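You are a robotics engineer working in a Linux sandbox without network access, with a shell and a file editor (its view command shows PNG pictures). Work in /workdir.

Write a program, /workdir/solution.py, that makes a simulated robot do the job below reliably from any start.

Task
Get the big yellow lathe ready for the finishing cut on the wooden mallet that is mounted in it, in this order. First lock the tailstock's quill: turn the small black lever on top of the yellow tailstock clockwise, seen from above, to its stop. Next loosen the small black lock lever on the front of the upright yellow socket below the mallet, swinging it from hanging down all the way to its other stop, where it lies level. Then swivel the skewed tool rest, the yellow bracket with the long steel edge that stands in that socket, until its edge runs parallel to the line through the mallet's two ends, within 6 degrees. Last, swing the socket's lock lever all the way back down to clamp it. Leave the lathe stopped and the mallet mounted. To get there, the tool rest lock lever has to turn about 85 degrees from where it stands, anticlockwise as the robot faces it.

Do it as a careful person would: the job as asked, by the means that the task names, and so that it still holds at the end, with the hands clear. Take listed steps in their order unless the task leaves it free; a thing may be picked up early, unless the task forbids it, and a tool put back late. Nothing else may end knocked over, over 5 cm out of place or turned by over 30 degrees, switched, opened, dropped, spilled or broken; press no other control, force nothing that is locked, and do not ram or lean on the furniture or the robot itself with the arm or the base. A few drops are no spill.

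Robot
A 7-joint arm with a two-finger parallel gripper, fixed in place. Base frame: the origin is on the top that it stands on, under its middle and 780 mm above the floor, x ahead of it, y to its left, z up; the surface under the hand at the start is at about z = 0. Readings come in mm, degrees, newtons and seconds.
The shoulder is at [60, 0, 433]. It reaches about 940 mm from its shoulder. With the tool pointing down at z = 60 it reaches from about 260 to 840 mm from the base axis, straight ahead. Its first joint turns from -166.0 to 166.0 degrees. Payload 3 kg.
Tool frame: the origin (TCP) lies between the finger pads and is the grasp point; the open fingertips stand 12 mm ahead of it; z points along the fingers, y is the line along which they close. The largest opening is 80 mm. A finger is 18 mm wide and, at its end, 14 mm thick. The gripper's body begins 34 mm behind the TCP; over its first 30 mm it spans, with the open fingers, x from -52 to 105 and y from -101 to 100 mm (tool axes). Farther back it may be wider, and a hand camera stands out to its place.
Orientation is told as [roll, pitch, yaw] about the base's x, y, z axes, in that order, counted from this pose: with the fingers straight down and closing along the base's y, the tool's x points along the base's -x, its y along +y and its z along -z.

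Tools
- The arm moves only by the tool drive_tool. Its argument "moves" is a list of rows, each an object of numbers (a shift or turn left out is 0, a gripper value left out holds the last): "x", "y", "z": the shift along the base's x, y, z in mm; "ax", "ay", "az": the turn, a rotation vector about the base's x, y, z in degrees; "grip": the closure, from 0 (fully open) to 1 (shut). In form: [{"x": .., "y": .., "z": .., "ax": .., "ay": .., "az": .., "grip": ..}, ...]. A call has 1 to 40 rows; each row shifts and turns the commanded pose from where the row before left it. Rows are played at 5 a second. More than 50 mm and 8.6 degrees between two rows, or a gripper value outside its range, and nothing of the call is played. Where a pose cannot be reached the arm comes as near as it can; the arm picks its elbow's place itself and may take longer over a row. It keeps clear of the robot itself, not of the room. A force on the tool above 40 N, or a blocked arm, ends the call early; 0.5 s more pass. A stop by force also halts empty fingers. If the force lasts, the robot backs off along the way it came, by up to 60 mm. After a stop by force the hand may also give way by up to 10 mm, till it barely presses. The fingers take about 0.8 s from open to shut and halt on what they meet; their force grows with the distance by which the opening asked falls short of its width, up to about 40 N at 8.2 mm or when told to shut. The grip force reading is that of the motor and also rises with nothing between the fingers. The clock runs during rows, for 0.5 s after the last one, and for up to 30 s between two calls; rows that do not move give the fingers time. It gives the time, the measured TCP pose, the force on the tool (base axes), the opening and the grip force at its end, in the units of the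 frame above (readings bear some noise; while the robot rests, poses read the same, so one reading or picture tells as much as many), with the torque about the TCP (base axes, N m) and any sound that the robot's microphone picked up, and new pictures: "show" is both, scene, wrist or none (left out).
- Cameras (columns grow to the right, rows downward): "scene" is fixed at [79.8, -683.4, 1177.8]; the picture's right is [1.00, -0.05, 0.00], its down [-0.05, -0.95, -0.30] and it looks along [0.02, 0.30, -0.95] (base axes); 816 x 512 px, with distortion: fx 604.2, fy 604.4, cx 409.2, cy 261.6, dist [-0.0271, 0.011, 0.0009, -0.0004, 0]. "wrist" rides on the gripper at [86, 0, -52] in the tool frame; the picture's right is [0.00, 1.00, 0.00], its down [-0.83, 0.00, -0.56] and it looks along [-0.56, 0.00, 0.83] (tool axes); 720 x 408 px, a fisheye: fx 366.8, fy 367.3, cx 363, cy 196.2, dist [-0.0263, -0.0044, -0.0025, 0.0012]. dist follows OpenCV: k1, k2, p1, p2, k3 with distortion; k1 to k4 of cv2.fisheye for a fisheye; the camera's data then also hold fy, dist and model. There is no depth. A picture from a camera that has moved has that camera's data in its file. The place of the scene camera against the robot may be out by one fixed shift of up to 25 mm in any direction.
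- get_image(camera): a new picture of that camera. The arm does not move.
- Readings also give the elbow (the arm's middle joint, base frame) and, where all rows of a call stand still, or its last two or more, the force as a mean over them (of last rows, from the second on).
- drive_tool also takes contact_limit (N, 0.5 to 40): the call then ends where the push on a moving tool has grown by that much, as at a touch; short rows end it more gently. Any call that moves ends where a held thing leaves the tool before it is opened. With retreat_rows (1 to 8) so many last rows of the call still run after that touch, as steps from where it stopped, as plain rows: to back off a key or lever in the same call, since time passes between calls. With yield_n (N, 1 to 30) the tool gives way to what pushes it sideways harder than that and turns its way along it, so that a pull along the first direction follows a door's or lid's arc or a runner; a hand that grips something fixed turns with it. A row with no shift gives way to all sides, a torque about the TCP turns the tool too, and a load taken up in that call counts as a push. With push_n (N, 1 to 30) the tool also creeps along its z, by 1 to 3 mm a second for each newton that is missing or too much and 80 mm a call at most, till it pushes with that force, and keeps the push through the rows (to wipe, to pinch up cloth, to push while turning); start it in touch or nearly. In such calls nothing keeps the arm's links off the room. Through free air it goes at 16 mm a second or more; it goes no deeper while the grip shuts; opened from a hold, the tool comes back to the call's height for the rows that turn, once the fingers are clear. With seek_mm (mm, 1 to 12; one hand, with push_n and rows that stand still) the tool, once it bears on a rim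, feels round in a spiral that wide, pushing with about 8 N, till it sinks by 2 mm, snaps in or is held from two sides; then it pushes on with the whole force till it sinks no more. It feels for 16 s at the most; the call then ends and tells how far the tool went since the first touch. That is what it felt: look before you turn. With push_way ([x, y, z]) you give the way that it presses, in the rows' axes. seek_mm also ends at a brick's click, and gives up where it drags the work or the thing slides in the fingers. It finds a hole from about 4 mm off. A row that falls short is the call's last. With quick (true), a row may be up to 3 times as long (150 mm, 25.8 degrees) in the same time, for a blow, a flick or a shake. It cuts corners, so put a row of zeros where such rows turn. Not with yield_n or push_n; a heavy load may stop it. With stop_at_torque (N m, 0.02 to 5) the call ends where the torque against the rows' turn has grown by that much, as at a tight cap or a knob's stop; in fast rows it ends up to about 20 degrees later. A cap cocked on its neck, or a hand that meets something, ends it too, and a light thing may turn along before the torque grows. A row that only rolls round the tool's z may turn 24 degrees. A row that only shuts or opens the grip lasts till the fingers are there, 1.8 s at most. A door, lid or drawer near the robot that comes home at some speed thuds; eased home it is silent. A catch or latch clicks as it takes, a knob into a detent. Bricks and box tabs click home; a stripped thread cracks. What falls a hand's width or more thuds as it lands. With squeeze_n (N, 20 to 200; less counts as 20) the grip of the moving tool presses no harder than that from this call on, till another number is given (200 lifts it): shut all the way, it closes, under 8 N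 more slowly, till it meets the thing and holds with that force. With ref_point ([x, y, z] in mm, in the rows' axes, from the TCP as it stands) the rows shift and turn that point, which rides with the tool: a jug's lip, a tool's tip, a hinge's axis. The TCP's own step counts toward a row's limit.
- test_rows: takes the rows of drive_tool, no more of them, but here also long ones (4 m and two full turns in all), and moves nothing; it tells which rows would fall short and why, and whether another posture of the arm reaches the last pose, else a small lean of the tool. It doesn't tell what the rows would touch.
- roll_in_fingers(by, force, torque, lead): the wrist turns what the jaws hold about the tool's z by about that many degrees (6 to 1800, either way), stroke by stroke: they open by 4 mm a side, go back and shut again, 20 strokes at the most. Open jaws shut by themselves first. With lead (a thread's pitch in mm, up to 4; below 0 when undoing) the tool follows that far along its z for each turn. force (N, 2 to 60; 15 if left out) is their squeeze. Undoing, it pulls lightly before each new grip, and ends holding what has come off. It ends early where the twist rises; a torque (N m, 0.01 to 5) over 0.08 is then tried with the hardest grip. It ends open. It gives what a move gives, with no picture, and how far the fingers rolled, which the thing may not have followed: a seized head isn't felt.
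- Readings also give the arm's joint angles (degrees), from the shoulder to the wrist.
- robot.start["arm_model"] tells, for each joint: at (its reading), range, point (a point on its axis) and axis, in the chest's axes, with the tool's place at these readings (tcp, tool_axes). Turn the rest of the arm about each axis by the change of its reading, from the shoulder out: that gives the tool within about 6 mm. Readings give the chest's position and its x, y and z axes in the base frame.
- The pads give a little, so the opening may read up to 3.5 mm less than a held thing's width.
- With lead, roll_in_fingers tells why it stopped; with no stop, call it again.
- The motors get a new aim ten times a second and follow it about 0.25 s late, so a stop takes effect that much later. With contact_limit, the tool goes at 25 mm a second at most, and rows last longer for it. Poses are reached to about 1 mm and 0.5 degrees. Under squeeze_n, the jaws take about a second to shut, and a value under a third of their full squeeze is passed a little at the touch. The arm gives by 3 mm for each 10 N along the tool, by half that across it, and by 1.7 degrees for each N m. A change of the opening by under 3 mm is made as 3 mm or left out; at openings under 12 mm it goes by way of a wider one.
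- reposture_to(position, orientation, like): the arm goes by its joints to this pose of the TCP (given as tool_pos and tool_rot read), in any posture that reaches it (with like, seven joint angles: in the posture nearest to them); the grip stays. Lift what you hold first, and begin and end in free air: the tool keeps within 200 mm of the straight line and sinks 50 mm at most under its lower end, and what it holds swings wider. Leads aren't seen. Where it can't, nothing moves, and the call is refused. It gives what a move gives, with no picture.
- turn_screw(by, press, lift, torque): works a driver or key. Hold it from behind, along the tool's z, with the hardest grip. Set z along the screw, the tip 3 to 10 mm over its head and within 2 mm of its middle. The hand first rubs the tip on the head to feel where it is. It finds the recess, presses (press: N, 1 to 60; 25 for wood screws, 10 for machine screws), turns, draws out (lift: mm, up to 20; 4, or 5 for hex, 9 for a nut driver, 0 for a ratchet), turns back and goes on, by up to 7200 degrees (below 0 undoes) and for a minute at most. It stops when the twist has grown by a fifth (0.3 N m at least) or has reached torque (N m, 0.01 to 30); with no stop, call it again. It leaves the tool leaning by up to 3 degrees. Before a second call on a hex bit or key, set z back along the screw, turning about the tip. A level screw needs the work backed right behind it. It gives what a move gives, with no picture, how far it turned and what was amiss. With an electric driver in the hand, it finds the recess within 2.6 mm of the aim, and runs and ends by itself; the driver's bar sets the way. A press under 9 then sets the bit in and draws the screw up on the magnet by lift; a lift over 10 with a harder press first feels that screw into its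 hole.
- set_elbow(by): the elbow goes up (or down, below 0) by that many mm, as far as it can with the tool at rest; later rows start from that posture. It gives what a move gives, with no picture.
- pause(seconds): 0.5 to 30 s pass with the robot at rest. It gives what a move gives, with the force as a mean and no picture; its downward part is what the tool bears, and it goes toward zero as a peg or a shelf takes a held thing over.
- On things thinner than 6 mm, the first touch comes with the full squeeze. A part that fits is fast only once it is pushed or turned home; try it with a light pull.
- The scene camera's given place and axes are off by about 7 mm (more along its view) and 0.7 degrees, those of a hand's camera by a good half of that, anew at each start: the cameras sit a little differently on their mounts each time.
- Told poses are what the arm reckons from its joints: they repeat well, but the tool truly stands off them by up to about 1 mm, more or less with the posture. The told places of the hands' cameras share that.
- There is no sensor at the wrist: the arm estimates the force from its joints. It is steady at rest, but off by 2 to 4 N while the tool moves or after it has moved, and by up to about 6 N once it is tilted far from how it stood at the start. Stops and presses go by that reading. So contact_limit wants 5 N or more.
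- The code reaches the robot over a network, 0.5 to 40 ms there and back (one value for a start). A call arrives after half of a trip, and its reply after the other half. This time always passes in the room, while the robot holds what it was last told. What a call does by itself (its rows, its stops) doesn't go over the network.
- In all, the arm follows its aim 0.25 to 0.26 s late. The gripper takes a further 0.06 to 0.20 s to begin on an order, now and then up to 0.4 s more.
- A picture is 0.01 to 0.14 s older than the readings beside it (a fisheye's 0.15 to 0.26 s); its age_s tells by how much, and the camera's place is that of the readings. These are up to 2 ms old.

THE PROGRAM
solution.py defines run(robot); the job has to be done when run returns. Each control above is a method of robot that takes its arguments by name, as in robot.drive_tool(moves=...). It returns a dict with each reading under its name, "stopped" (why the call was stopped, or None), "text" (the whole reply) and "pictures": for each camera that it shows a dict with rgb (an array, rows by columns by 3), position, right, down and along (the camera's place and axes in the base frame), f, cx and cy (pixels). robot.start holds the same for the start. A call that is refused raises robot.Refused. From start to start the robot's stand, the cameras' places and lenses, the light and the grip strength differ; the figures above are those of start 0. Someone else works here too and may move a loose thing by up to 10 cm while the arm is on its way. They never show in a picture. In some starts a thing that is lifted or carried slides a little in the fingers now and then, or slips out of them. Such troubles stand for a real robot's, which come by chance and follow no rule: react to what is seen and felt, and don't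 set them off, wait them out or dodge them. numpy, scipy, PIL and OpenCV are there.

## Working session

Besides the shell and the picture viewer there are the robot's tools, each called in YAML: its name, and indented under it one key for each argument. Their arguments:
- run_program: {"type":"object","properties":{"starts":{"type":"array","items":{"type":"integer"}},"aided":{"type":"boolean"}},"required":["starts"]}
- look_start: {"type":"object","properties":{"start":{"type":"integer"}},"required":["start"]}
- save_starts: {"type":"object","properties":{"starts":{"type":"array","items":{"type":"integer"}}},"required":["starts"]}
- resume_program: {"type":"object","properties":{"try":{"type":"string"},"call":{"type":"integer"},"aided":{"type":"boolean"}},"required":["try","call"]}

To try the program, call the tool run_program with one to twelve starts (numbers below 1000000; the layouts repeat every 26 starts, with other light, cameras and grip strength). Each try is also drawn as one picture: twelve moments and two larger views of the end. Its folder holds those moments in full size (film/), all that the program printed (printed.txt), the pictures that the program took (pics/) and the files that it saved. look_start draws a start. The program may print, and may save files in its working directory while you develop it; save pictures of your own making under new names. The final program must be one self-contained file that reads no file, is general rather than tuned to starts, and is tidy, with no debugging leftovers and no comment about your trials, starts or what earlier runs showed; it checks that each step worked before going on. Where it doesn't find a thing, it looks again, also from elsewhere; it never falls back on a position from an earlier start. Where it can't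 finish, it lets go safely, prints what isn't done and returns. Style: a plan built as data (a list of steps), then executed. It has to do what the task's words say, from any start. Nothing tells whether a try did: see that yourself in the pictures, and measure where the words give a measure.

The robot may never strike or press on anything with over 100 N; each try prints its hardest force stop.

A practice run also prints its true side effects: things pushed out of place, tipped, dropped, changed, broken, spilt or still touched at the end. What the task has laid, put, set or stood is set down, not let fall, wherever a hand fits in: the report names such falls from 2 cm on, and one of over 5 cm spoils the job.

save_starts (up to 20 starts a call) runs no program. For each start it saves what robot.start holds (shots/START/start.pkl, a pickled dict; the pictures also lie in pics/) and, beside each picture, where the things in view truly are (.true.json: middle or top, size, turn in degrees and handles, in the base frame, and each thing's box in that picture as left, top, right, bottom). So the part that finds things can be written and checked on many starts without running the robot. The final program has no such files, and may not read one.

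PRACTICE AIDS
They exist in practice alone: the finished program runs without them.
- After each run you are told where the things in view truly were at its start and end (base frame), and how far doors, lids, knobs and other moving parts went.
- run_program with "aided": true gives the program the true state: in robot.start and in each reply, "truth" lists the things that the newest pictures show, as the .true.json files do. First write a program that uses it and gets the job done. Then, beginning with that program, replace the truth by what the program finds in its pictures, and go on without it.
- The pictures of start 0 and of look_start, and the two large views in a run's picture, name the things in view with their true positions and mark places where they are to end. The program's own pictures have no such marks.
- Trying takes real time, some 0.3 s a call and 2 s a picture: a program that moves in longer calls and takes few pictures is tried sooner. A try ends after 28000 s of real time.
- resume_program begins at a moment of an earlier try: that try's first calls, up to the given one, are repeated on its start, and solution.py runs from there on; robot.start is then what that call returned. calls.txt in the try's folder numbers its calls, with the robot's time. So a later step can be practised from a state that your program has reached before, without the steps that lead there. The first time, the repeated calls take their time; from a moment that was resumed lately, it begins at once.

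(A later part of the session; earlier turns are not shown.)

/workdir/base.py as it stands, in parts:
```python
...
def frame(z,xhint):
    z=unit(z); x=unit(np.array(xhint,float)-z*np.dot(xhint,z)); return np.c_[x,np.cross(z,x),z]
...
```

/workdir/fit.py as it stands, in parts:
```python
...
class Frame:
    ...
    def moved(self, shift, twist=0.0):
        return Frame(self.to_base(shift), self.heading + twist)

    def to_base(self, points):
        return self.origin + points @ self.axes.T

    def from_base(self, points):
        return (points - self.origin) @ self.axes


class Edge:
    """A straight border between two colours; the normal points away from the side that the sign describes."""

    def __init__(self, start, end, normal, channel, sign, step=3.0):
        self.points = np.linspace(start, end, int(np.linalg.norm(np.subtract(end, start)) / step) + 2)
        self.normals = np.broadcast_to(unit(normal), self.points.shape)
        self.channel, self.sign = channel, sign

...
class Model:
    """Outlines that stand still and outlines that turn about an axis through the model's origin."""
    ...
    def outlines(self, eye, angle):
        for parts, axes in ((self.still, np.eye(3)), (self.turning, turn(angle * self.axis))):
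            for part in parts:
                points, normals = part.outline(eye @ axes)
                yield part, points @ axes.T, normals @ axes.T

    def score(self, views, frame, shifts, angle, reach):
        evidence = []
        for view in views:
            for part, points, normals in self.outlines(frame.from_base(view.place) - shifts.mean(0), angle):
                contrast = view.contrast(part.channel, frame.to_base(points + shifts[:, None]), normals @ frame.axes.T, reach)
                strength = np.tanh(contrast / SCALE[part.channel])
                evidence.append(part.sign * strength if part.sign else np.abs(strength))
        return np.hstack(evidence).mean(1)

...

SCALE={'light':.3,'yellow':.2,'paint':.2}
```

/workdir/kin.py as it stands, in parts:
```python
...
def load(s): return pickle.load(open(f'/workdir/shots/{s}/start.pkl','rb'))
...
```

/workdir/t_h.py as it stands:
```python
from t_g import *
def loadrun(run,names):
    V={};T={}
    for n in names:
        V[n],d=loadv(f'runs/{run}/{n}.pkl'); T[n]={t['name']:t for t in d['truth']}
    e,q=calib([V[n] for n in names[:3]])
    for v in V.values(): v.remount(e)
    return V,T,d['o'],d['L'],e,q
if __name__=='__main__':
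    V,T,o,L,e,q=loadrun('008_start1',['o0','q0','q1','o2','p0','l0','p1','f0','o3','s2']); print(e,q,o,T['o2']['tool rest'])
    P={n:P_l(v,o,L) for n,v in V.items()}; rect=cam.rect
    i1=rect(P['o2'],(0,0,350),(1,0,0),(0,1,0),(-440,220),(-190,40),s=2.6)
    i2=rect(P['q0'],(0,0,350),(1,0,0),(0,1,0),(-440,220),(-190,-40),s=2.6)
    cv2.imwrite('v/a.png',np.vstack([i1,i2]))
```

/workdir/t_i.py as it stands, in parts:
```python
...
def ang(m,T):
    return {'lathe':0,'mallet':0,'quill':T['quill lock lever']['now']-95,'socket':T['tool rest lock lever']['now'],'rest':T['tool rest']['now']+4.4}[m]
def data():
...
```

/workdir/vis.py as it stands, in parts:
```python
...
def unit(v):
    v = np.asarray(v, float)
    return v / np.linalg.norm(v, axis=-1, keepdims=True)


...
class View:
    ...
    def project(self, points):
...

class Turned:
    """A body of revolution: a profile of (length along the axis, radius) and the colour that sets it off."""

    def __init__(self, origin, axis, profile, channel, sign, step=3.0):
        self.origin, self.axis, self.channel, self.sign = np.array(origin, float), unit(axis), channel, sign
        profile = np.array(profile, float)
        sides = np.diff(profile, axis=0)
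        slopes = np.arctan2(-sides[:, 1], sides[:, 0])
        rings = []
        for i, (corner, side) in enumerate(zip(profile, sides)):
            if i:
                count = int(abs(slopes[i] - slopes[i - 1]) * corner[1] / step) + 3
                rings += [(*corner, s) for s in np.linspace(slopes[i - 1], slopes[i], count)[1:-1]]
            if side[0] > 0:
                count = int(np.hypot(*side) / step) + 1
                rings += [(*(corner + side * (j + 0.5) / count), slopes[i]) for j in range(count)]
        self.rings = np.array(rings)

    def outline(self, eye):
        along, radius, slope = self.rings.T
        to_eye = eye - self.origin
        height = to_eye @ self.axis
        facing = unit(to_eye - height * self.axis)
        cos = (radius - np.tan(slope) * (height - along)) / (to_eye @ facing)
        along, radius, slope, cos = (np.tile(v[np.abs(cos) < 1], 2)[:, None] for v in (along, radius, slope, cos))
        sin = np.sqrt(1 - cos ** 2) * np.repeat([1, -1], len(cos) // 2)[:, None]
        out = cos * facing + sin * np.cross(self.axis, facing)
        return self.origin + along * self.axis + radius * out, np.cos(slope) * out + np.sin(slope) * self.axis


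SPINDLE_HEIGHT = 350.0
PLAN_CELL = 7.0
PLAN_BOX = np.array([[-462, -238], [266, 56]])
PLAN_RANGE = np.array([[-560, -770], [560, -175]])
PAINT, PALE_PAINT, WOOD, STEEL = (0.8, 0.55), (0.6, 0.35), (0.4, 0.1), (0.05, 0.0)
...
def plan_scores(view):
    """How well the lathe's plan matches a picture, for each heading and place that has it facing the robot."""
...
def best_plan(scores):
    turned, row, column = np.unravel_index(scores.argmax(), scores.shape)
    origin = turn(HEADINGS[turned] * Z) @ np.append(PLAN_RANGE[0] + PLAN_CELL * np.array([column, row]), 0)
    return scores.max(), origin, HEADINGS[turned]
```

View /workdir/v/a.png

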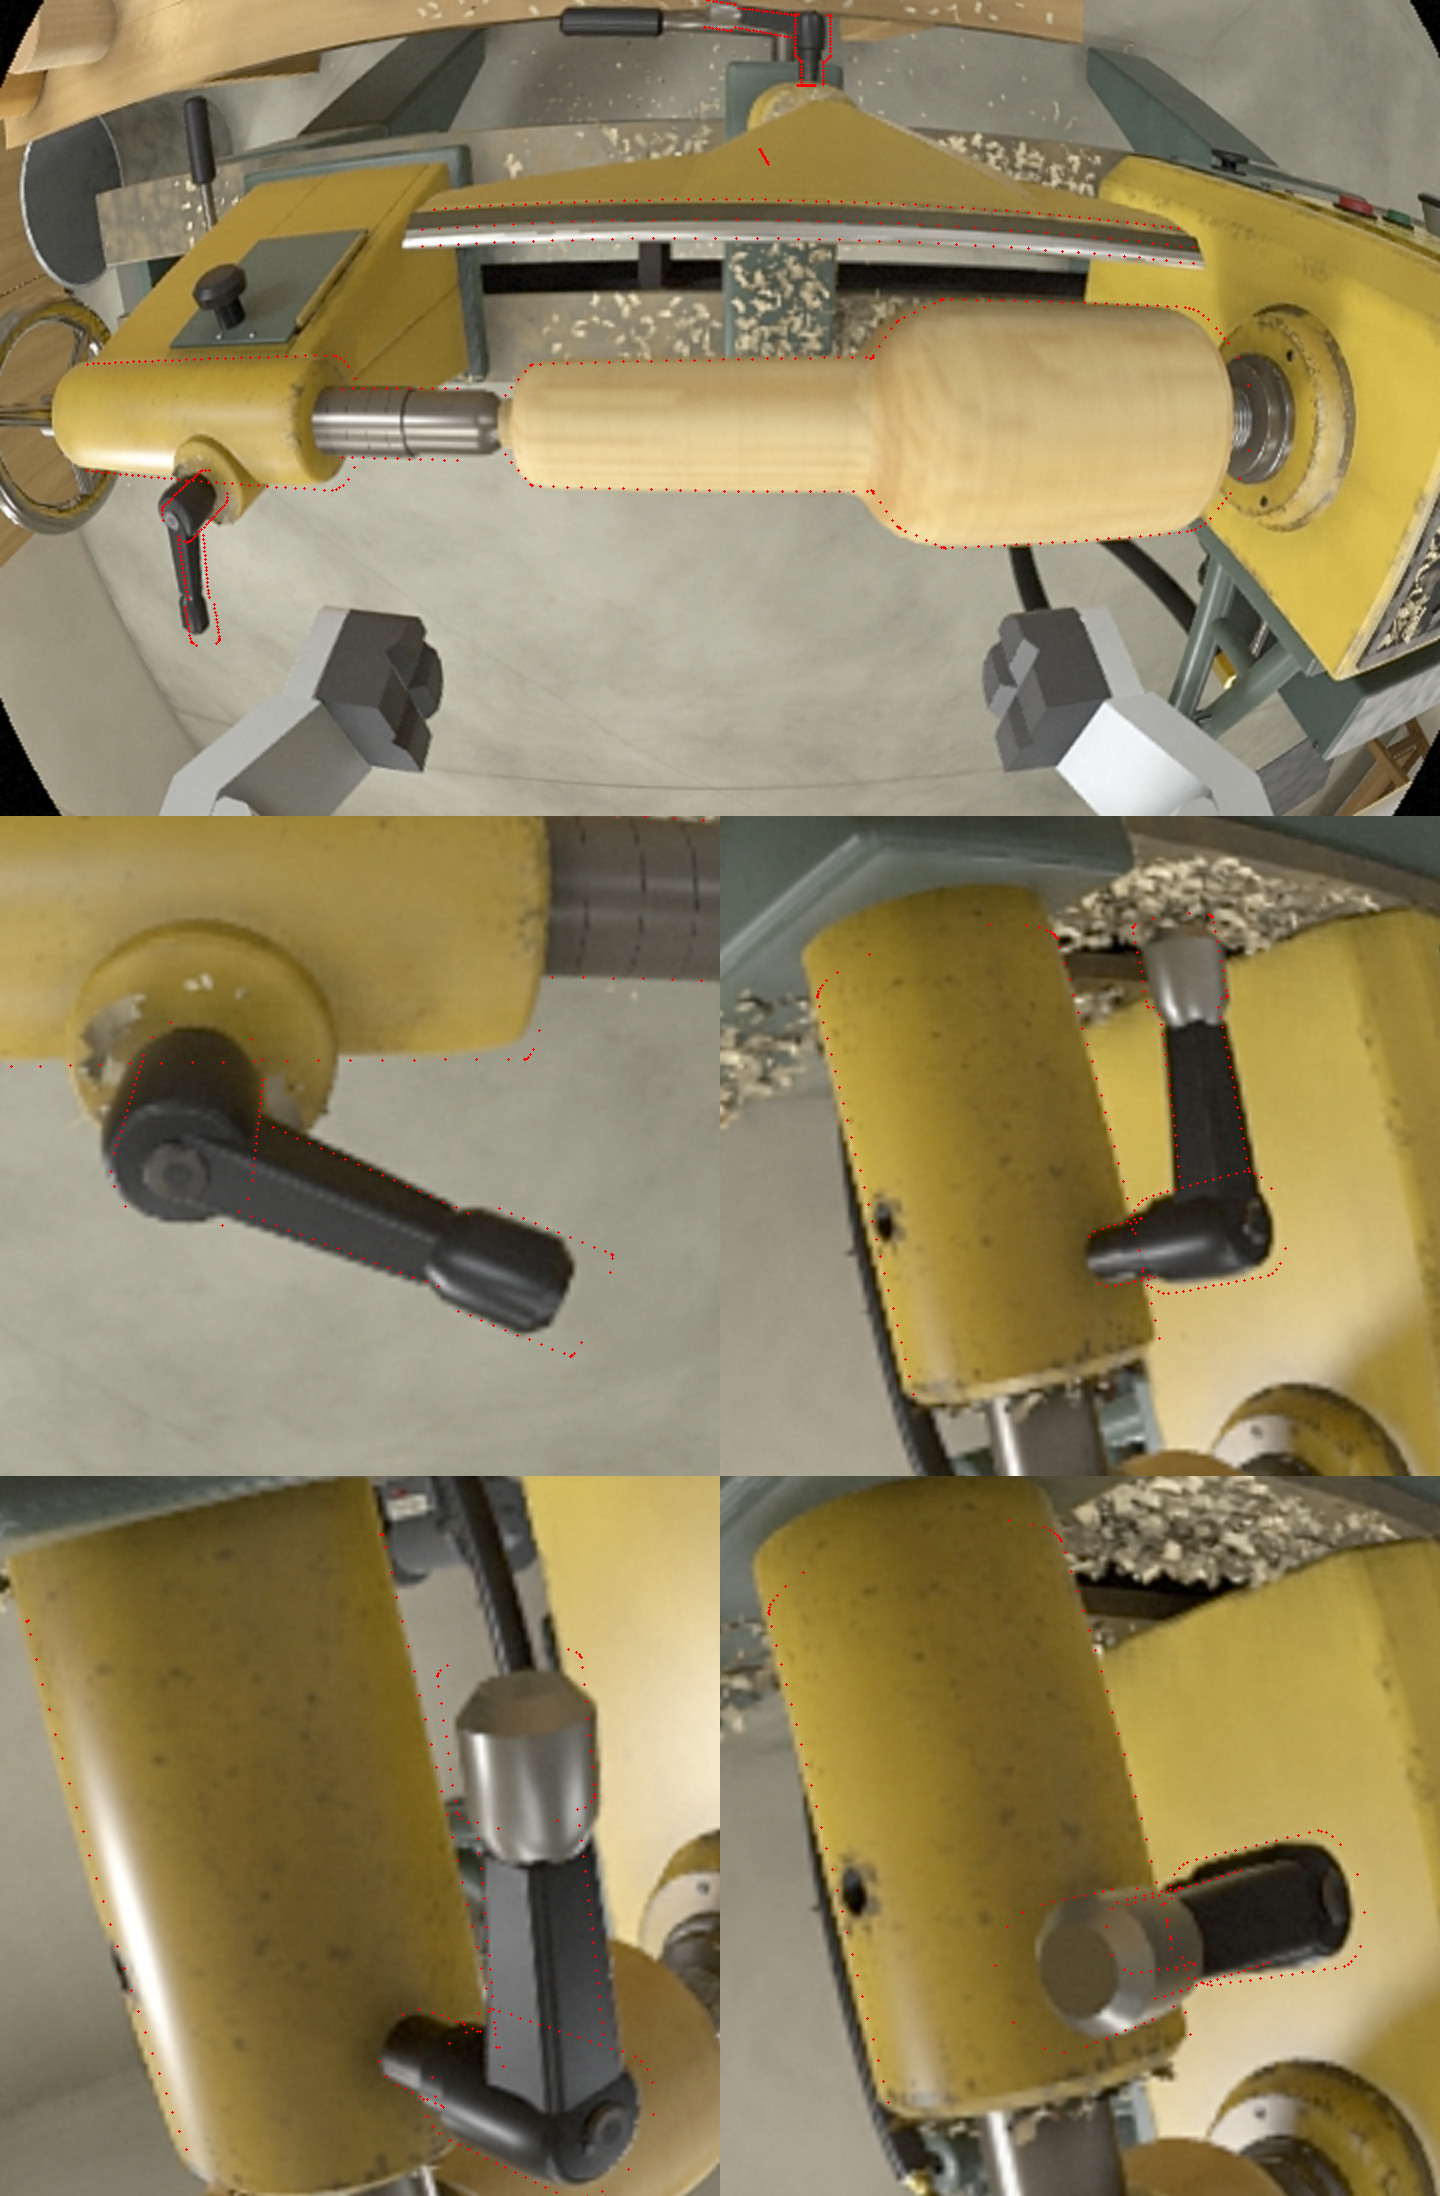

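```bash
cd /workdir; python3 - <<'E'
s=open('vis.py').read()
a=s.index('class Turned'); b=s.index('SPINDLE_HEIGHT =')
new='''class Turned:
    """A round part, given by its profile of (length along the axis, radius)."""

    def __init__(self, origin, axis, profile, colour, step):
        self.origin, self.axis, self.colour = np.array(origin, float), unit(axis), colour
        self.across = np.linalg.svd(self.axis[None])[2][1:]
        profile = np.array(profile, float)
        sides = np.diff(profile, axis=0)
        normals = unit(sides[:, ::-1] * [-1, 1])
        rings, rims = [], []
        for i, (corner, side) in enumerate(zip(profile, sides)):
            if side[0] > 0:
                count = int(np.hypot(*side) / step) + 1
                rings += [(*(corner + side * (j + 0.5) / count), *normals[i]) for j in range(count)]
            if i and normals[i, 0] > normals[i - 1, 0]:
                rims += [(*corner, *normals[i - 1], *normals[i], a) for a in np.arange(0, 2 * np.pi, step / corner[1])]
        self.rings, self.rims = np.reshape(rings, (-1, 4)), np.reshape(rims, (-1, 7))

    def outline(self, eye):
        """The points, with their normals, where the line of sight grazes the part."""
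        height, offset = (eye - self.origin) @ self.axis, self.across @ (eye - self.origin)
        bearing, distance = np.arctan2(offset[1], offset[0]), np.hypot(*offset)
        cos = (self.rings[:, 1] + (self.rings[:, 0] - height) * self.rings[:, 2] / self.rings[:, 3]) / distance
        rings, swing = self.rings[np.abs(cos) < 1], np.arccos(cos[np.abs(cos) < 1])
        sight = [height, 0] - self.rims[:, :2] + np.outer(distance * np.cos(self.rims[:, 6] - bearing), [0, 1])
        before, after = (sight * self.rims[:, 2:4]).sum(1), (sight * self.rims[:, 4:6]).sum(1)
        normals = self.rims[:, 2:4] * np.abs(after)[:, None] + self.rims[:, 4:6] * np.abs(before)[:, None]
        rims = np.column_stack([self.rims[:, :2], unit(normals), self.rims[:, 6]])[before * after < 0]
        spots = np.vstack([np.column_stack([rings, bearing + swing]), np.column_stack([rings, bearing - swing]), rims])
        out = np.column_stack([np.cos(spots[:, 4]), np.sin(spots[:, 4])]) @ self.across
        return self.origin + spots[:, :1] * self.axis + spots[:, 1:2] * out, spots[:, 2:3] * self.axis + spots[:, 3:4] * out


'''
open('vis.py','w').write(s[:a]+new+s[b:])
s=open('fit.py').read()
s=s.replace('def __init__(self, start, end, normal, channel, sign, step=3.0)','def __init__(self, start, end, normal, colour, step)').replace('self.channel, self.sign = channel, sign','self.colour = colour')
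s=s.replace('''                contrast = view.contrast(part.channel, frame.to_base(points + shifts[:, None]), normals @ frame.axes.T, reach)
                strength = np.tanh(contrast / SCALE[part.channel])
                evidence.append(part.sign * strength if part.sign else np.abs(strength))
''','''                channel, scale, signed = part.colour
                contrast = view.contrast(channel, frame.to_base(points + shifts[:, None]), normals @ frame.axes.T, reach)
                evidence.append(np.tanh(contrast / scale if signed else np.abs(contrast / scale)))
''').replace("SCALE={'light':.3,'yellow':.2,'paint':.2}","YELLOW,BLACK,GREY,SHINY=('yellow',.3,True),('light',-.5,True),('yellow',-.4,True),('light',.5,False)")
open('fit.py','w').write(s)
E
cat > shapes.py <<'E'
from fit import *
import json,os
PAR=dict(mu0=-136,mr0=15,mu1=-126,mr1=25.5,mu2=14,mr2=28,mu3=26,mr3=44,mu4=44,mr4=52.5,mu5=166,mr5=53,mu6=181,mr6=44,
 bu0=-400,bu1=-231,br=30,qr=15.2,
 qz0=390,qz1=416,qhr=10,qaz=409,qas=.33,qa1=42,qar0=6.5,qar1=5.7,qk0=43,qk1=55,qkr=7.3,qk2=58,qkr2=5,
 sr=28.5,sz0=-78,sz1=22,nv0=28,nv1=44,nr=5.5,hv1=65,hr=8.5,av=61,as_=.14,a0=12,a1=41,ar0=7,ar1=6,k0=42,k1=53,kr=7.2,k2=56,kr2=5,
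 ev=-18,ez=340,rv=-28,rz=348,rr=3.5)
if os.path.exists('par.json'): PAR.update(json.load(open('par.json')))
def build(p=PAR):
    g=type('g',(),p)
    mallet=Turned((0,-107.6,350),X,[(g.mu0,0),(g.mu0,g.mr0),(g.mu1,g.mr1),(g.mu2,g.mr2),(g.mu3,g.mr3),(g.mu4,g.mr4),(g.mu5,g.mr5),(g.mu6,g.mr6),(g.mu6,0)],YELLOW,6)
    barrel=Turned((0,-107.6,350),X,[(g.bu0,g.br),(g.bu1,g.br),(g.bu1,0)],YELLOW,6)
    quill=Turned((0,-107.6,350),X,[(-225,g.qr),(-160,g.qr)],SHINY,6)
    qh=Turned((0,0,0),Z,[(g.qz0,0),(g.qz0,g.qhr),(g.qz1,g.qhr),(g.qz1,0)],BLACK,2)
    qa=Turned((0,0,g.qaz),(1,0,g.qas),[(12,g.qar0),(g.qa1,g.qar1),(g.qk0+1.5,g.qkr),(g.qk1,g.qkr),(g.qk2,g.qkr2),(g.qk2,0)],BLACK,2)
    so=Turned((0,0,0),Z,[(g.sz0,0),(g.sz0,g.sr),(g.sz1,g.sr)],YELLOW,4)
    hub=Turned((0,0,0),Y,[(g.nv0,0),(g.nv0,g.nr),(g.nv1-3,g.nr),(g.nv1,g.hr),(g.hv1,g.hr),(g.hv1,0)],BLACK,2)
    arm=Turned((0,g.av,0),(0,g.as_,-1),[(12,g.ar0),(g.a1,g.ar1)],BLACK,2)
    knob=Turned((0,g.av,0),(0,g.as_,-1),[(g.k0,g.kr),(g.k1,g.kr),(g.k2,g.kr2),(g.k2,0)],GREY,2)
    edge=Edge((-165,g.ev,g.ez),(155,g.ev,g.ez),(0,-1,1),YELLOW,5)
    rod=Turned((0,g.rv,g.rz),X,[(-172,g.rr),(164,g.rr)],SHINY,10)
    return dict(lathe=Model(Z,[],[mallet,barrel,quill]),mallet=Model(Z,[],[mallet]),quill=Model(Z,[qh],[qa]),socket=Model(Y,[so,hub],[arm,knob]),rest=Model(Z,[],[edge,rod]))
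OFF=dict(lathe=np.zeros(3),mallet=np.zeros(3),rest=np.zeros(3),quill=np.array([-284,-123.6,0]),socket=np.array([0,0,215.]))
def draw(v,items,s=2,crop=None):
    im=cv2.resize((255*(v.lens['rgb'][...,::-1]/255.)**.7).astype(np.uint8),None,fx=s,fy=s,interpolation=cv2.INTER_CUBIC)
    for m,f,a in items:
        for part,P,N in m.outlines(f.from_base(v.place),a):
            for x,y in (v.project(f.to_base(P))+.5)*s-.5: cv2.circle(im,(int(round(x)),int(round(y))),1,(0,0,255),-1)
    return im if crop is None else im[crop[2]*s:crop[3]*s,crop[0]*s:crop[1]*s]
E
cat > t_j.py <<'E'
from t_i import *
D=data()
USE={'lathe':(['o1','o2','o3'],'mu0 mr0 mu1 mr1 mu2 mr2 mu3 mr3 mu4 mr4 mu5 mr5 mu6 mr6 bu1 br qr'),
'quill':(['q0','q1'],'qz0 qz1 qhr qaz qas qa1 qar0 qar1 qk0 qk1 qkr qk2 qkr2'),
'socket':(['p0','l0','p1','l3','s0','s1'],'sr sz0 nv0 nv1 nr hv1 hr av as_ a1 ar0 ar1 k0 k1 kr k2 kr2'),
'rest':(['o0','o1','o2','f0'],'ev ez rv rz rr')}
p=dict(PAR); z=np.zeros((1,3))
for m,(names,keys) in USE.items():
    # per-run pose corrections with zero mean
    corr=np.zeros((len(D),4))
    def sc(p,reach):
        M=build(p)[m]
        return np.mean([M.score([V[n]],F.moved(OFF[m]+c[:3]),z,ang(m,T[n])+c[3],reach)[0] for (V,T,F),c in zip(D,corr) for n in names])
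    for it,reach in enumerate((3,2,1.5,1.5)):
        M=build(p)[m]
        for i,(V,T,F) in enumerate(D):
            r=minimize(lambda c:-np.mean([M.score([V[n]],F.moved(OFF[m]+c[:3]),z,ang(m,T[n])+c[3],reach)[0] for n in names])+2e-4*c@c,corr[i],method='Nelder-Mead',options=dict(initial_simplex=corr[i]+np.vstack([np.zeros(4),np.diag([1,1,1,.5])]),xatol=.1,fatol=1e-3)); corr[i]=r.x
        mean=corr.mean(0); corr-=mean
        best=sc(p,reach)
        for k in keys.split():
            for d in (1,-1,.4,-.4):
                if k in('qas','as_'): d*=.015
                for _ in range(2):
                    q=dict(p); q[k]=round(p[k]+d,3); s=sc(q,reach)
                    if s>best+6e-4: best=s;p=q
                    else: break
    print(m,round(best,3),'mean',mean,'\n',corr,{k:p[k] for k in keys.split()})
json.dump(p,open('par.json','w'))
E
time python3 t_j.py; python3 t_i.py
```

```text
lathe 0.41 mean [-1.19 -0.43 -2.65  0.35] 
 [[ 1.86  0.3  -0.68  0.02]
 [-0.75 -0.97 -1.69 -0.09]
 [-0.87 -0.28 -0.5  -0.22]
 [-0.24  0.96  2.88  0.29]] {'mu0': -136, 'mr0': 16.4, 'mu1': -126, 'mr1': 27.3, 'mu2': 8.2, 'mr2': 29, 'mu3': 22.2, 'mr3': 45, 'mu4': 46, 'mr4': 53.5, 'mu5': 165.2, 'mr5': 58.6, 'mu6': 177.2, 'mr6': 44, 'bu1': -235.8, 'br': 29.4, 'qr': 14.4}
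quill 0.505 mean [-0.9   1.12  1.04 -0.05] 
 [[ 1.4  -0.94 -0.84  0.02]
 [ 0.79 -0.43  0.08 -0.09]
 [-0.79  0.04 -1.06 -0.23]
 [-1.41  1.33  1.82  0.31]] {'qz0': 391, 'qz1': 415.6, 'qhr': 9.6, 'qaz': 408.4, 'qas': 0.357, 'qa1': 40, 'qar0': 8.1, 'qar1': 6.1, 'qk0': 42.4, 'qk1': 53, 'qkr': 7.7, 'qk2': 57.0, 'qkr2': 5}
socket 0.514 mean [-0.83  0.56 -0.49  0.11] 
 [[ 1.17  0.8  -0.06 -0.45]
 [-0.04 -0.39  0.26 -0.27]
 [-0.39  0.6   0.63  0.36]
 [-0.74 -1.   -0.83  0.36]] {'sr': 28.5, 'sz0': -83.2, 'nv0': 32, 'nv1': 46.8, 'nr': 6.9, 'hv1': 67, 'hr': 8.5, 'av': 61, 'as_': 0.14, 'a1': 37, 'ar0': 8, 'ar1': 6.4, 'k0': 42, 'k1': 53, 'kr': 7.2, 'k2': 55.6, 'kr2': 5}
rest 0.666 mean [ 1.07  0.1  -0.16 -0.25] 
 [[ 1.37 -0.29 -1.63 -0.  ]
 [ 0.18 -0.4  -0.42 -0.17]
 [ 0.02 -0.43 -0.6  -0.22]
 [-1.57  1.11  2.66  0.39]] {'ev': -18.8, 'ez': 343.8, 'rv': -28.0, 'rz': 348, 'rr': 3.9}
real	0m59.481s
user	0m55.495s
sys	0m4.116s
```

View /workdir/v/a.png

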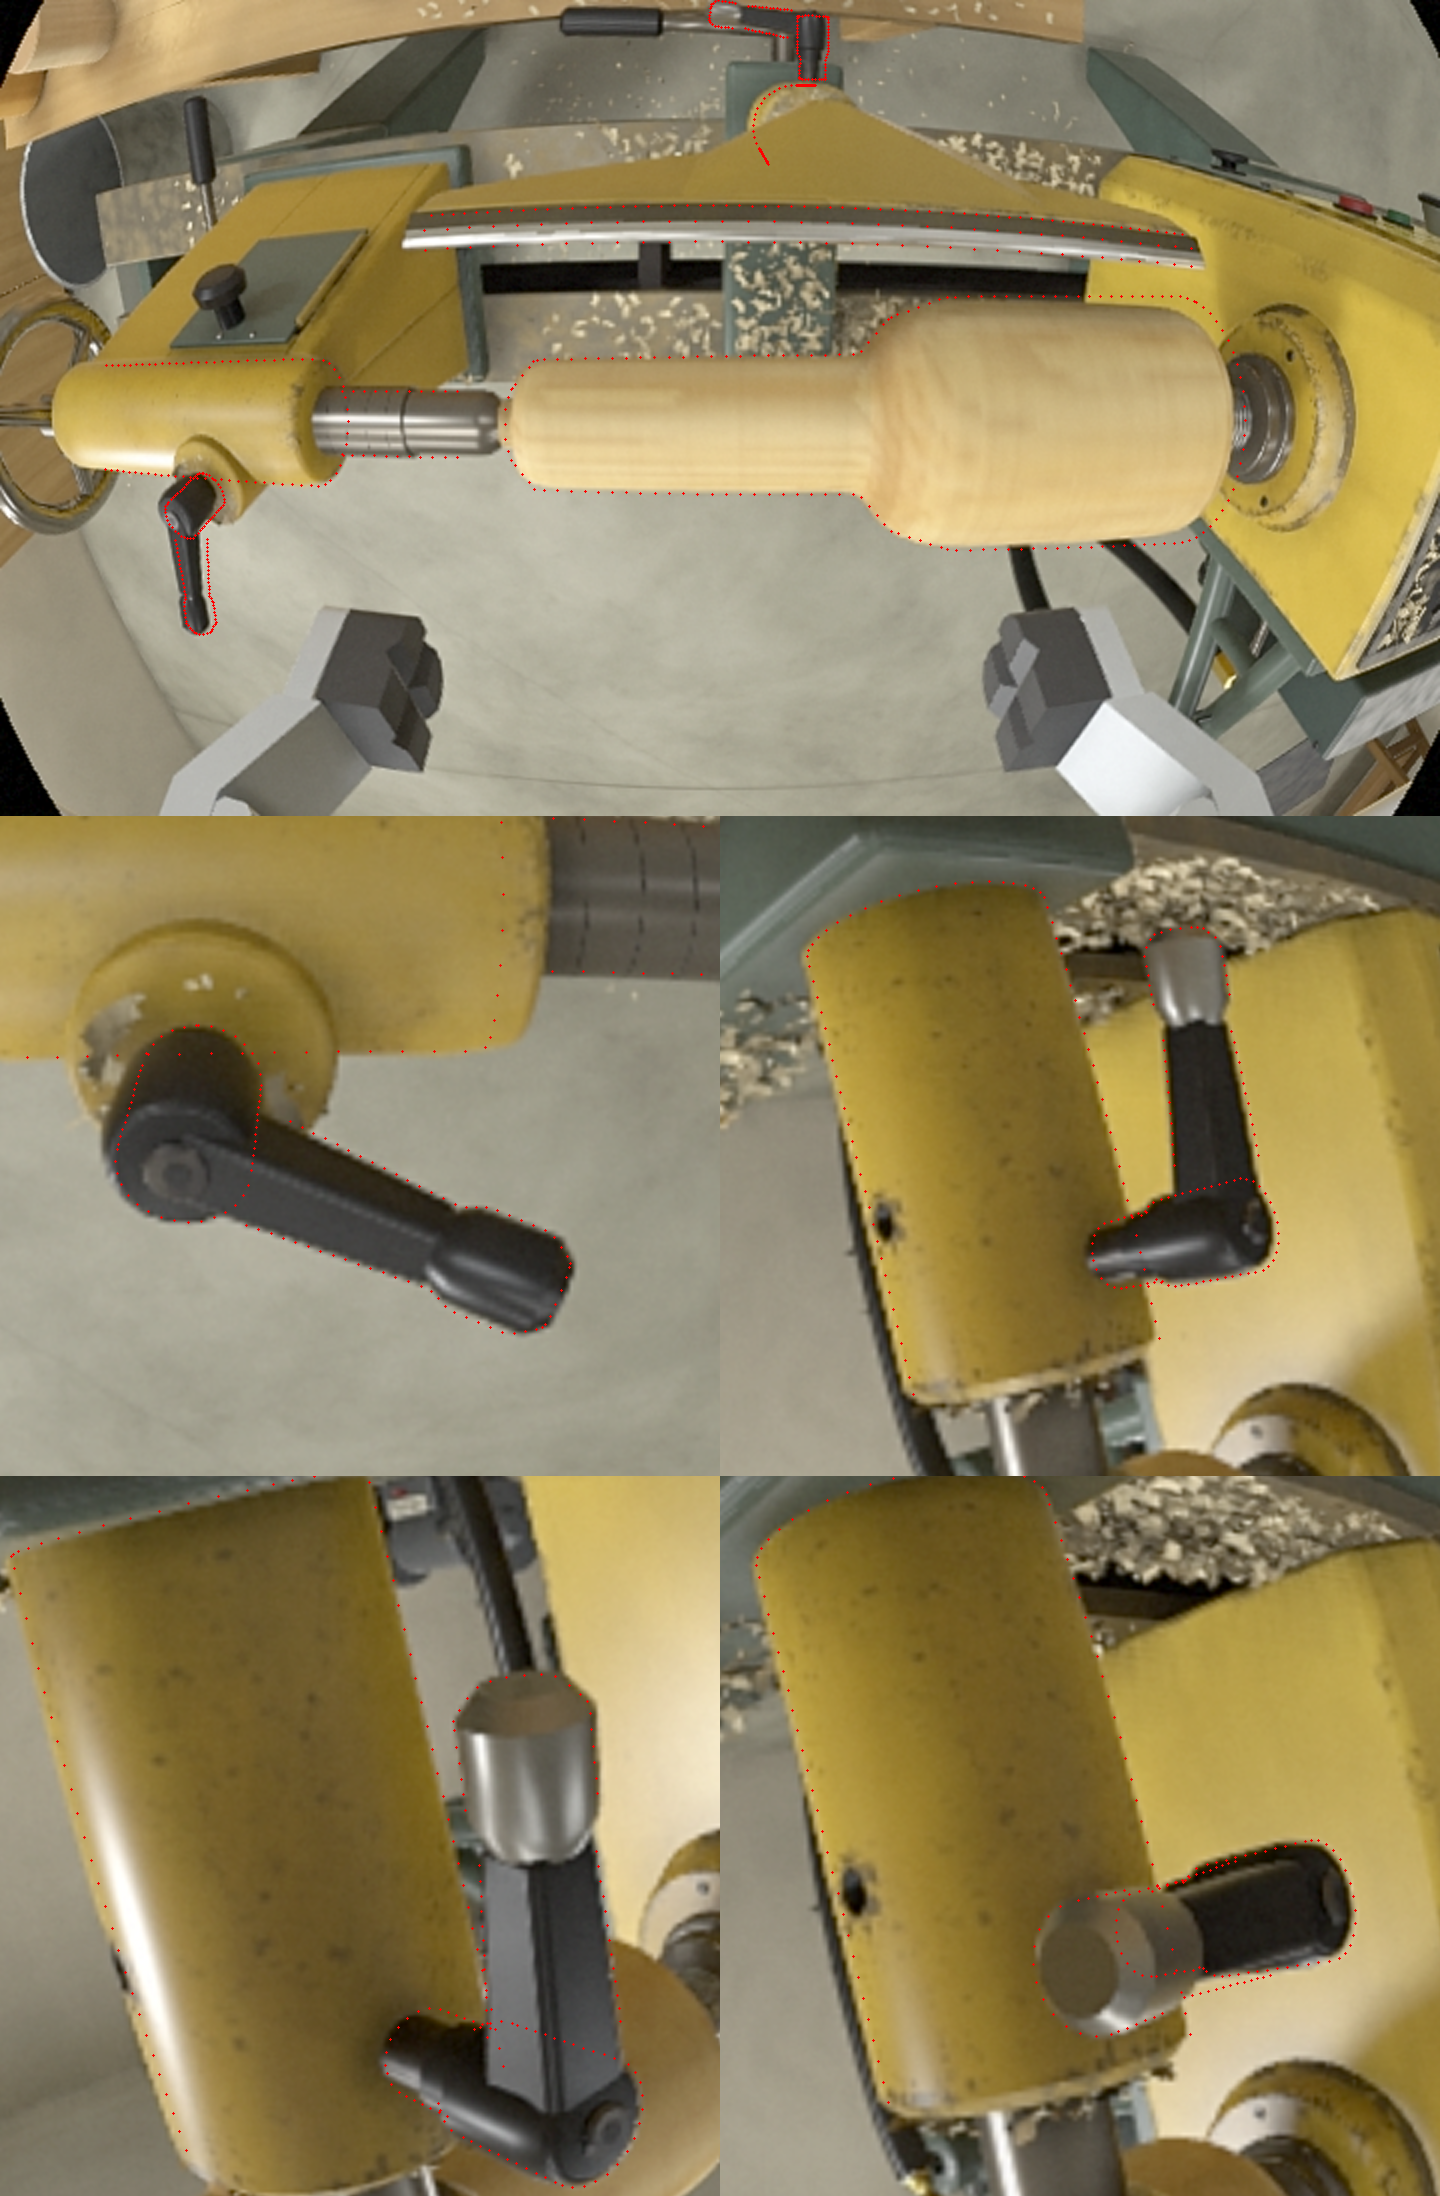

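```bash
cd /workdir; python3 - <<'E'
import json
p=json.load(open('par.json'))
p.update(mu0=-136,mr0=16,mu1=-127,mr1=26.5,mu2=10,mr2=28,mu3=24,mr3=44,mu4=45,mr4=52.5,mu5=166,mr5=54,mu6=178,mr6=44,bu1=-231,br=30,qr=15,
 qz0=391,qz1=416,qhr=9.8,qaz=408.5,qas=.35,qa1=40,qar0=8,qar1=6,qk0=42.5,qk1=53,qkr=7.6,qk2=57,qkr2=5,
 sr=29,sz0=-83,nv0=32,nv1=47,nr=6.5,hv1=67,hr=8.5,av=61,as_=.14,a1=39,ar0=8,ar1=6.3,k0=42,k1=53,kr=7.2,k2=55.5,kr2=5,ev=-19,ez=344,rv=-28,rz=348,rr=4)
json.dump(p,open('par.json','w'))
E
cat > t_k.py <<'E'
from t_i import *
import time
D=data(); M=build(); rng=np.random.default_rng(0)
def test(m,names,angles,span,step,pert,reach=4):
    print(m,names)
    for V,T,F in D:
        out=''; G=F.moved(OFF[m]); a0=ang(m,T[names[-1]]); t=time.process_time()
        for k in range(2):
            f,a,s=M[m].fit([V[n] for n in names],G.moved(rng.uniform(-1,1,3)*pert),np.array(angles)+rng.uniform(-1,1),span,step,reach)
            out+=f'  {np.round(G.from_base(f.origin),1)} {a-a0:5.1f} {s:.2f}'
        print(out,f'{(time.process_time()-t)/2:.1f}s')
test('lathe',['o0'],np.arange(-6,6.1,1.5),(42,42,0),6,[30,30,0],6)
test('lathe',['o0'],[0],(4,4,4),4,[3,3,3],3)
test('quill',['o0','q0'],np.arange(-110,20,5),(12,12,9),3,[9,9,6])
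test('quill',['q1'],np.arange(-110,20,3),(2,2,0),2,[1,1,1])
test('socket',['p0'],np.arange(-10,101,8),(9,9,9),3,[6,6,6])
test('socket',['o0','p0'],np.arange(-10,101,8),(9,9,9),3,[6,6,6])
test('socket',['p0','l0'],np.arange(-10,101,8),(4,4,4),2,[3,3,3])
test('socket',['p1'],np.arange(-10,101,3),(0,0,2),2,[1,1,1])
test('socket',['l3'],np.arange(-10,101,3),(0,0,2),2,[1,1,1])
test('socket',['p2'],np.arange(-10,101,3),(0,0,2),2,[1,1,1])
test('rest',['o1'],np.arange(-25,35,1),(0,6,0),2,[2,2,2])
test('rest',['o2'],np.arange(-25,35,1),(0,6,0),2,[2,2,2])
test('mallet',['o2'],np.arange(-4,4.1,1),(6,6,0),3,[2,2,2])
E
python3 t_k.py
```

```text
lathe ['o0']
  [-1.8 -2.   0. ]   2.5 0.19  [-2.2 -2.8  0. ]  -0.4 0.28 0.4s
  [-3.  -3.5  0. ]  -0.5 0.27  [-2.8 -3.4  0. ]  -0.6 0.27 0.3s
  [-2.9 -3.9  0. ]  -0.7 0.27  [-3.  -3.9  0. ]  -0.7 0.27 0.3s
  [-6.6 -3.6  0. ]  -0.1 0.28  [-6.6 -3.6  0. ]  -0.1 0.28 0.4s
lathe ['o0']
  [-2.7 -5.9 -6.6]  -0.5 0.30  [ 0.1 -1.3  2.7]  -0.3 0.28 0.3s
  [-5.5 -7.6 -7.1]  -0.7 0.28  [-4.8 -8.7 -8.5]  -0.6 0.28 0.3s
  [-5.1 -7.6 -6.6]  -0.8 0.29  [-5.1 -7.5 -6.6]  -0.8 0.29 0.3s
  [-5.9 -6.5 -3.7]  -0.2 0.29  [-5.9 -6.4 -3.7]  -0.2 0.29 0.3s
quill ['o0', 'q0']
  [-1.2 -0.  -1.3]   0.6 0.71  [-1.3 -0.2 -1.5]   0.4 0.71 1.4s
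  [-0.7  2.4  2.8]   0.2 0.73  [-0.7  2.3  2.8]   0.1 0.73 1.4s
  [-2.4  1.8  0.5]   0.1 0.73  [-2.4  1.8  0.4]   0.2 0.73 1.4s
  [-2.3  2.2  3.1]   0.7 0.73  [-2.4  2.1  3.1]   0.7 0.73 1.4s
quill ['q1']
  [0.8 0.2 0.8]  -0.6 0.59  [0.8 0.1 0.6]  -0.6 0.59 0.1s
  [-0.3 -1.  -0.1]  -0.9 0.59  [-0.2 -0.7  0.2]  -1.0 0.60 0.1s
  [-1.5  0.8  0.5]  -1.0 0.59  [-1.5  0.9  0.7]  -0.9 0.59 0.1s
  [-2.5  0.3  0.9]  -0.4 0.59  [-2.5  0.2  0.8]  -0.4 0.59 0.2s
socket ['p0']
  [ 5.8 -3.7 -1.5]  -3.5 0.71  [ 5.7 -3.6 -1.5]  -3.2 0.71 0.6s
  [-1.8 -0.3  0. ]  -2.8 0.71  [-1.7 -0.4  0.1]  -2.8 0.71 0.7s
  [-2.4  0.6  0.5]  -3.8 0.68  [-2.5  0.7  0.5]  -3.7 0.68 0.6s
  [-4.7  1.5 -1.1]  -1.1 0.71  [-4.8  1.5 -1.1]  -1.3 0.71 0.7s
socket ['o0', 'p0']
  [-0.9  1.3 -0.8]  -3.6 0.63  [-1.   1.4 -0.7]  -3.7 0.63 1.2s
  [-2.3  0.3  0.1]  -2.7 0.69  [-2.4  0.4  0.1]  -2.7 0.69 1.0s
  [-2.5  0.6  0.5]  -5.4 0.66  [-2.3  0.6  0.5]  -3.1 0.66 1.2s
  [-4.1  1.  -1.3]  -2.0 0.65  [-3.9  1.  -1.2]  -2.0 0.65 1.1s
socket ['p0', 'l0']
  [-0.2  0.2 -0.2]   0.3 0.51  [-0.2  0.2 -0.2]   0.3 0.51 0.8s
  [-0.8 -1.   0.1]  -2.0 0.55  [-0.8 -1.1  0.1]  -2.1 0.55 0.9s
  [-1.7 -0.2  0.5]  -3.9 0.54  [-1.8  0.3  0.6]  -1.2 0.54 0.6s
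  [ 0.9 -3.  -1.2]  -2.2 0.46  [ 0.9 -3.1 -1.2]  -4.1 0.45 0.9s
socket ['p1']
  [ 0.7  0.3 -0.8]   0.1 0.64  [ 0.3 -0.4 -0.7]  -0.1 0.63 0.2s
  [ 0.   0.6 -0.6]   0.2 0.60  [-0.6  0.6 -0.6]   0.2 0.64 0.2s
  [-0.6  0.9  0.1]   0.6 0.65  [0.6 0.2 0.1]   0.6 0.67 0.3s
  [-0.9  0.7 -1.8]   1.5 0.68  [ 1.   0.6 -1.8]   1.0 0.47 0.2s
socket ['l3']
  [ 0.8 -0.8 -1. ]   1.1 0.54  [ 0.6 -0.4 -1. ]   1.0 0.57 0.2s
  [-0.3 -0.2 -0.3]   0.3 0.67  [-0.2 -1.  -0.4]   0.5 0.67 0.2s
  [-0.7  0.4  0.2]   0.3 0.60  [ 0.7 -0.2  0.1]   0.6 0.65 0.2s
  [ 0.   0.5 -1.5]   0.1 0.51  [ 0.7  0.4 -1.5]   0.0 0.45 0.2s
socket ['p2']
  [ 0.1 -0.8 -0.7]  -5.9 0.65  [-0.  -0.1 -0.7]  -4.9 0.68 0.2s
  [-0.8  0.9 -0.1]   1.6 0.58  [ 0.8  0.2 -0.1]   2.7 0.54 0.2s
  [ 0.1  0.7 -0. ]  -0.1 0.64  [ 1.  -0.3 -0. ]  -0.8 0.66 0.2s
  [ 0.5 -0.1 -1.6]   2.8 0.60  [ 0.5 -0.4 -1.6]   2.0 0.64 0.2s
rest ['o1']
  [0.3 0.2 1.6]  -0.2 0.72  [ 0.8 -0.4 -1.3]  -0.2 0.72 0.2s
  [-0.5  0.2  1.8]  -0.4 0.72  [ 0.  -0.4 -1.3]  -0.4 0.72 0.1s
  [ 1.2 -0.1 -1.1]  -0.5 0.73  [-2.  -0.6  0.9]  -0.5 0.73 0.1s
  [ 0.4  1.1 -1. ]   0.2 0.74  [-0.4  1.5  1.7]   0.2 0.73 0.2s
rest ['o2']
  [ 0.4  0.3 -1.5]  -0.2 0.67  [ 0.9  0.4 -0.6]  -0.2 0.67 0.1s
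  [ 1.3 -0.3 -0.1]  -0.5 0.66  [-1.7 -0.2  0.3]  -0.5 0.67 0.1s
  [ 1.9 -0.3 -0.2]  -0.5 0.65  [-1.1  0.1  0.6]  -0.4 0.64 0.1s
  [-1.7  0.8  0.1]   0.2 0.70  [-1.8  1.1  1.8]   0.2 0.69 0.1s
mallet ['o2']
  [ 0.1  2.4 -0.4]   0.8 0.33  [-0.5  3.   1.3]   0.6 0.35 0.1s
  [-2.   1.8  1.3]   0.4 0.35  [-3.7  0.9 -0.3]   0.4 0.34 0.1s
  [-2.1  0.9 -1.6]   0.5 0.29  [-2.2  1.3 -0.9]   0.5 0.30 0.1s
  [-5.3  3.   1.8]   1.7 0.26  [-5.4  3.   1.9]   1.7 0.26 0.1s
```

```bash
cd /workdir; python3 - <<'E'
s=open('t_k.py').read(); s=s[:s.index("test('lathe'")]
s+='''
for names in (['o0','p0','l0'],['f0','p0'],['f0','p0','l0'],['o0','f0','p0','l0']):
    test('socket',names,np.arange(-10,11,5),(4,4,4),2,[3,3,3],3)
test('socket',['o2','l3'],np.arange(80,101,5),(4,4,4),2,[3,3,3],3)
for V,T,F in D:
    t=time.process_time(); sc,og,h=best_plan(plan_scores(V['o0'])); print(round(sc,2),F.from_base(og),h-F.heading,time.process_time()-t)
'''
open('t_k2.py','w').write(s)
E
python3 t_k2.py
```

```text
socket ['o0', 'p0', 'l0']
  [-0.7  1.  -0.3]   0.7 0.52  [-0.7  1.  -0.3]   0.7 0.52 1.8s
  [-1.9  0.2  0.1]  -1.8 0.56  [-1.9  0.2  0.1]  -1.7 0.56 1.6s
  [-2.   0.3  0.6]  -3.1 0.57  [-2.   0.4  0.6]  -3.2 0.57 1.8s
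  [-3.9  1.1 -0.6]  -0.4 0.55  [-3.9  1.3 -0.7]   0.2 0.55 1.9s
socket ['f0', 'p0']
  [ 0.3 -0.  -0.8]  -4.0 0.59  [ 0.2  0.1 -0.8]  -3.5 0.59 1.2s
  [-2.2 -0.2  0. ]  -3.0 0.60  [-2.2 -0.2  0. ]  -3.0 0.60 1.0s
  [-1.9 -0.1  0.5]  -3.9 0.60  [-2.  -0.   0.6]  -4.0 0.60 1.0s
  [-0.2 -1.4 -1.6]  -0.7 0.63  [-0.2 -1.4 -1.6]  -0.7 0.63 1.5s
socket ['f0', 'p0', 'l0']
  [-0.1  0.2 -0.1]   0.5 0.51  [-0.1  0.2 -0.1]   0.5 0.51 1.6s
  [-1.4 -0.8 -0.2]  -2.1 0.51  [-1.4 -0.8 -0.2]  -2.3 0.51 2.1s
  [-1.7 -0.3  0.5]  -3.9 0.54  [-1.7  0.1  0.6]  -1.6 0.53 1.6s
  [-4.1  1.1 -0.7]  -2.6 0.48  [-4.1  1.  -0.7]  -2.6 0.48 1.9s
socket ['o0', 'f0', 'p0', 'l0']
  [-0.4  0.8 -0.2]   0.7 0.51  [-0.4  0.8 -0.2]   0.7 0.51 1.9s
  [-2.1  0.1  0.1]  -2.5 0.54  [-2.1  0.1  0.1]  -2.5 0.54 2.1s
  [-2.   0.2  0.7]  -3.2 0.56  [-1.9  0.   0.5]  -3.8 0.55 1.9s
  [-3.8  1.3 -0.7]   0.2 0.51  [-3.8  1.3 -0.7]   0.2 0.51 1.9s
socket ['o2', 'l3']
  [-0.8  1.1 -0.7]   0.4 0.51  [-0.7  1.  -0.7]   0.5 0.51 1.1s
  [-1.9  1.1 -0.1]  -0.2 0.54  [-2.   1.1 -0. ]  -0.2 0.54 1.0s
  [-2.2  1.   0.3]   0.0 0.54  [-2.1  1.   0.3]   0.1 0.53 0.7s
  [-2.   0.5 -1.6]   0.4 0.55  [-2.   0.4 -1.5]   0.3 0.55 1.0s
0.65 [7.24 4.94 0.  ] 1.0 4.852766613
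0.64 [13.9  3.7  0. ] -1.0 4.625740903999997
0.65 [12.83  2.85  0.  ] -1.0 4.517294736000011
0.65 [0.53 1.62 0.  ] 2.0 3.901768618999995
```

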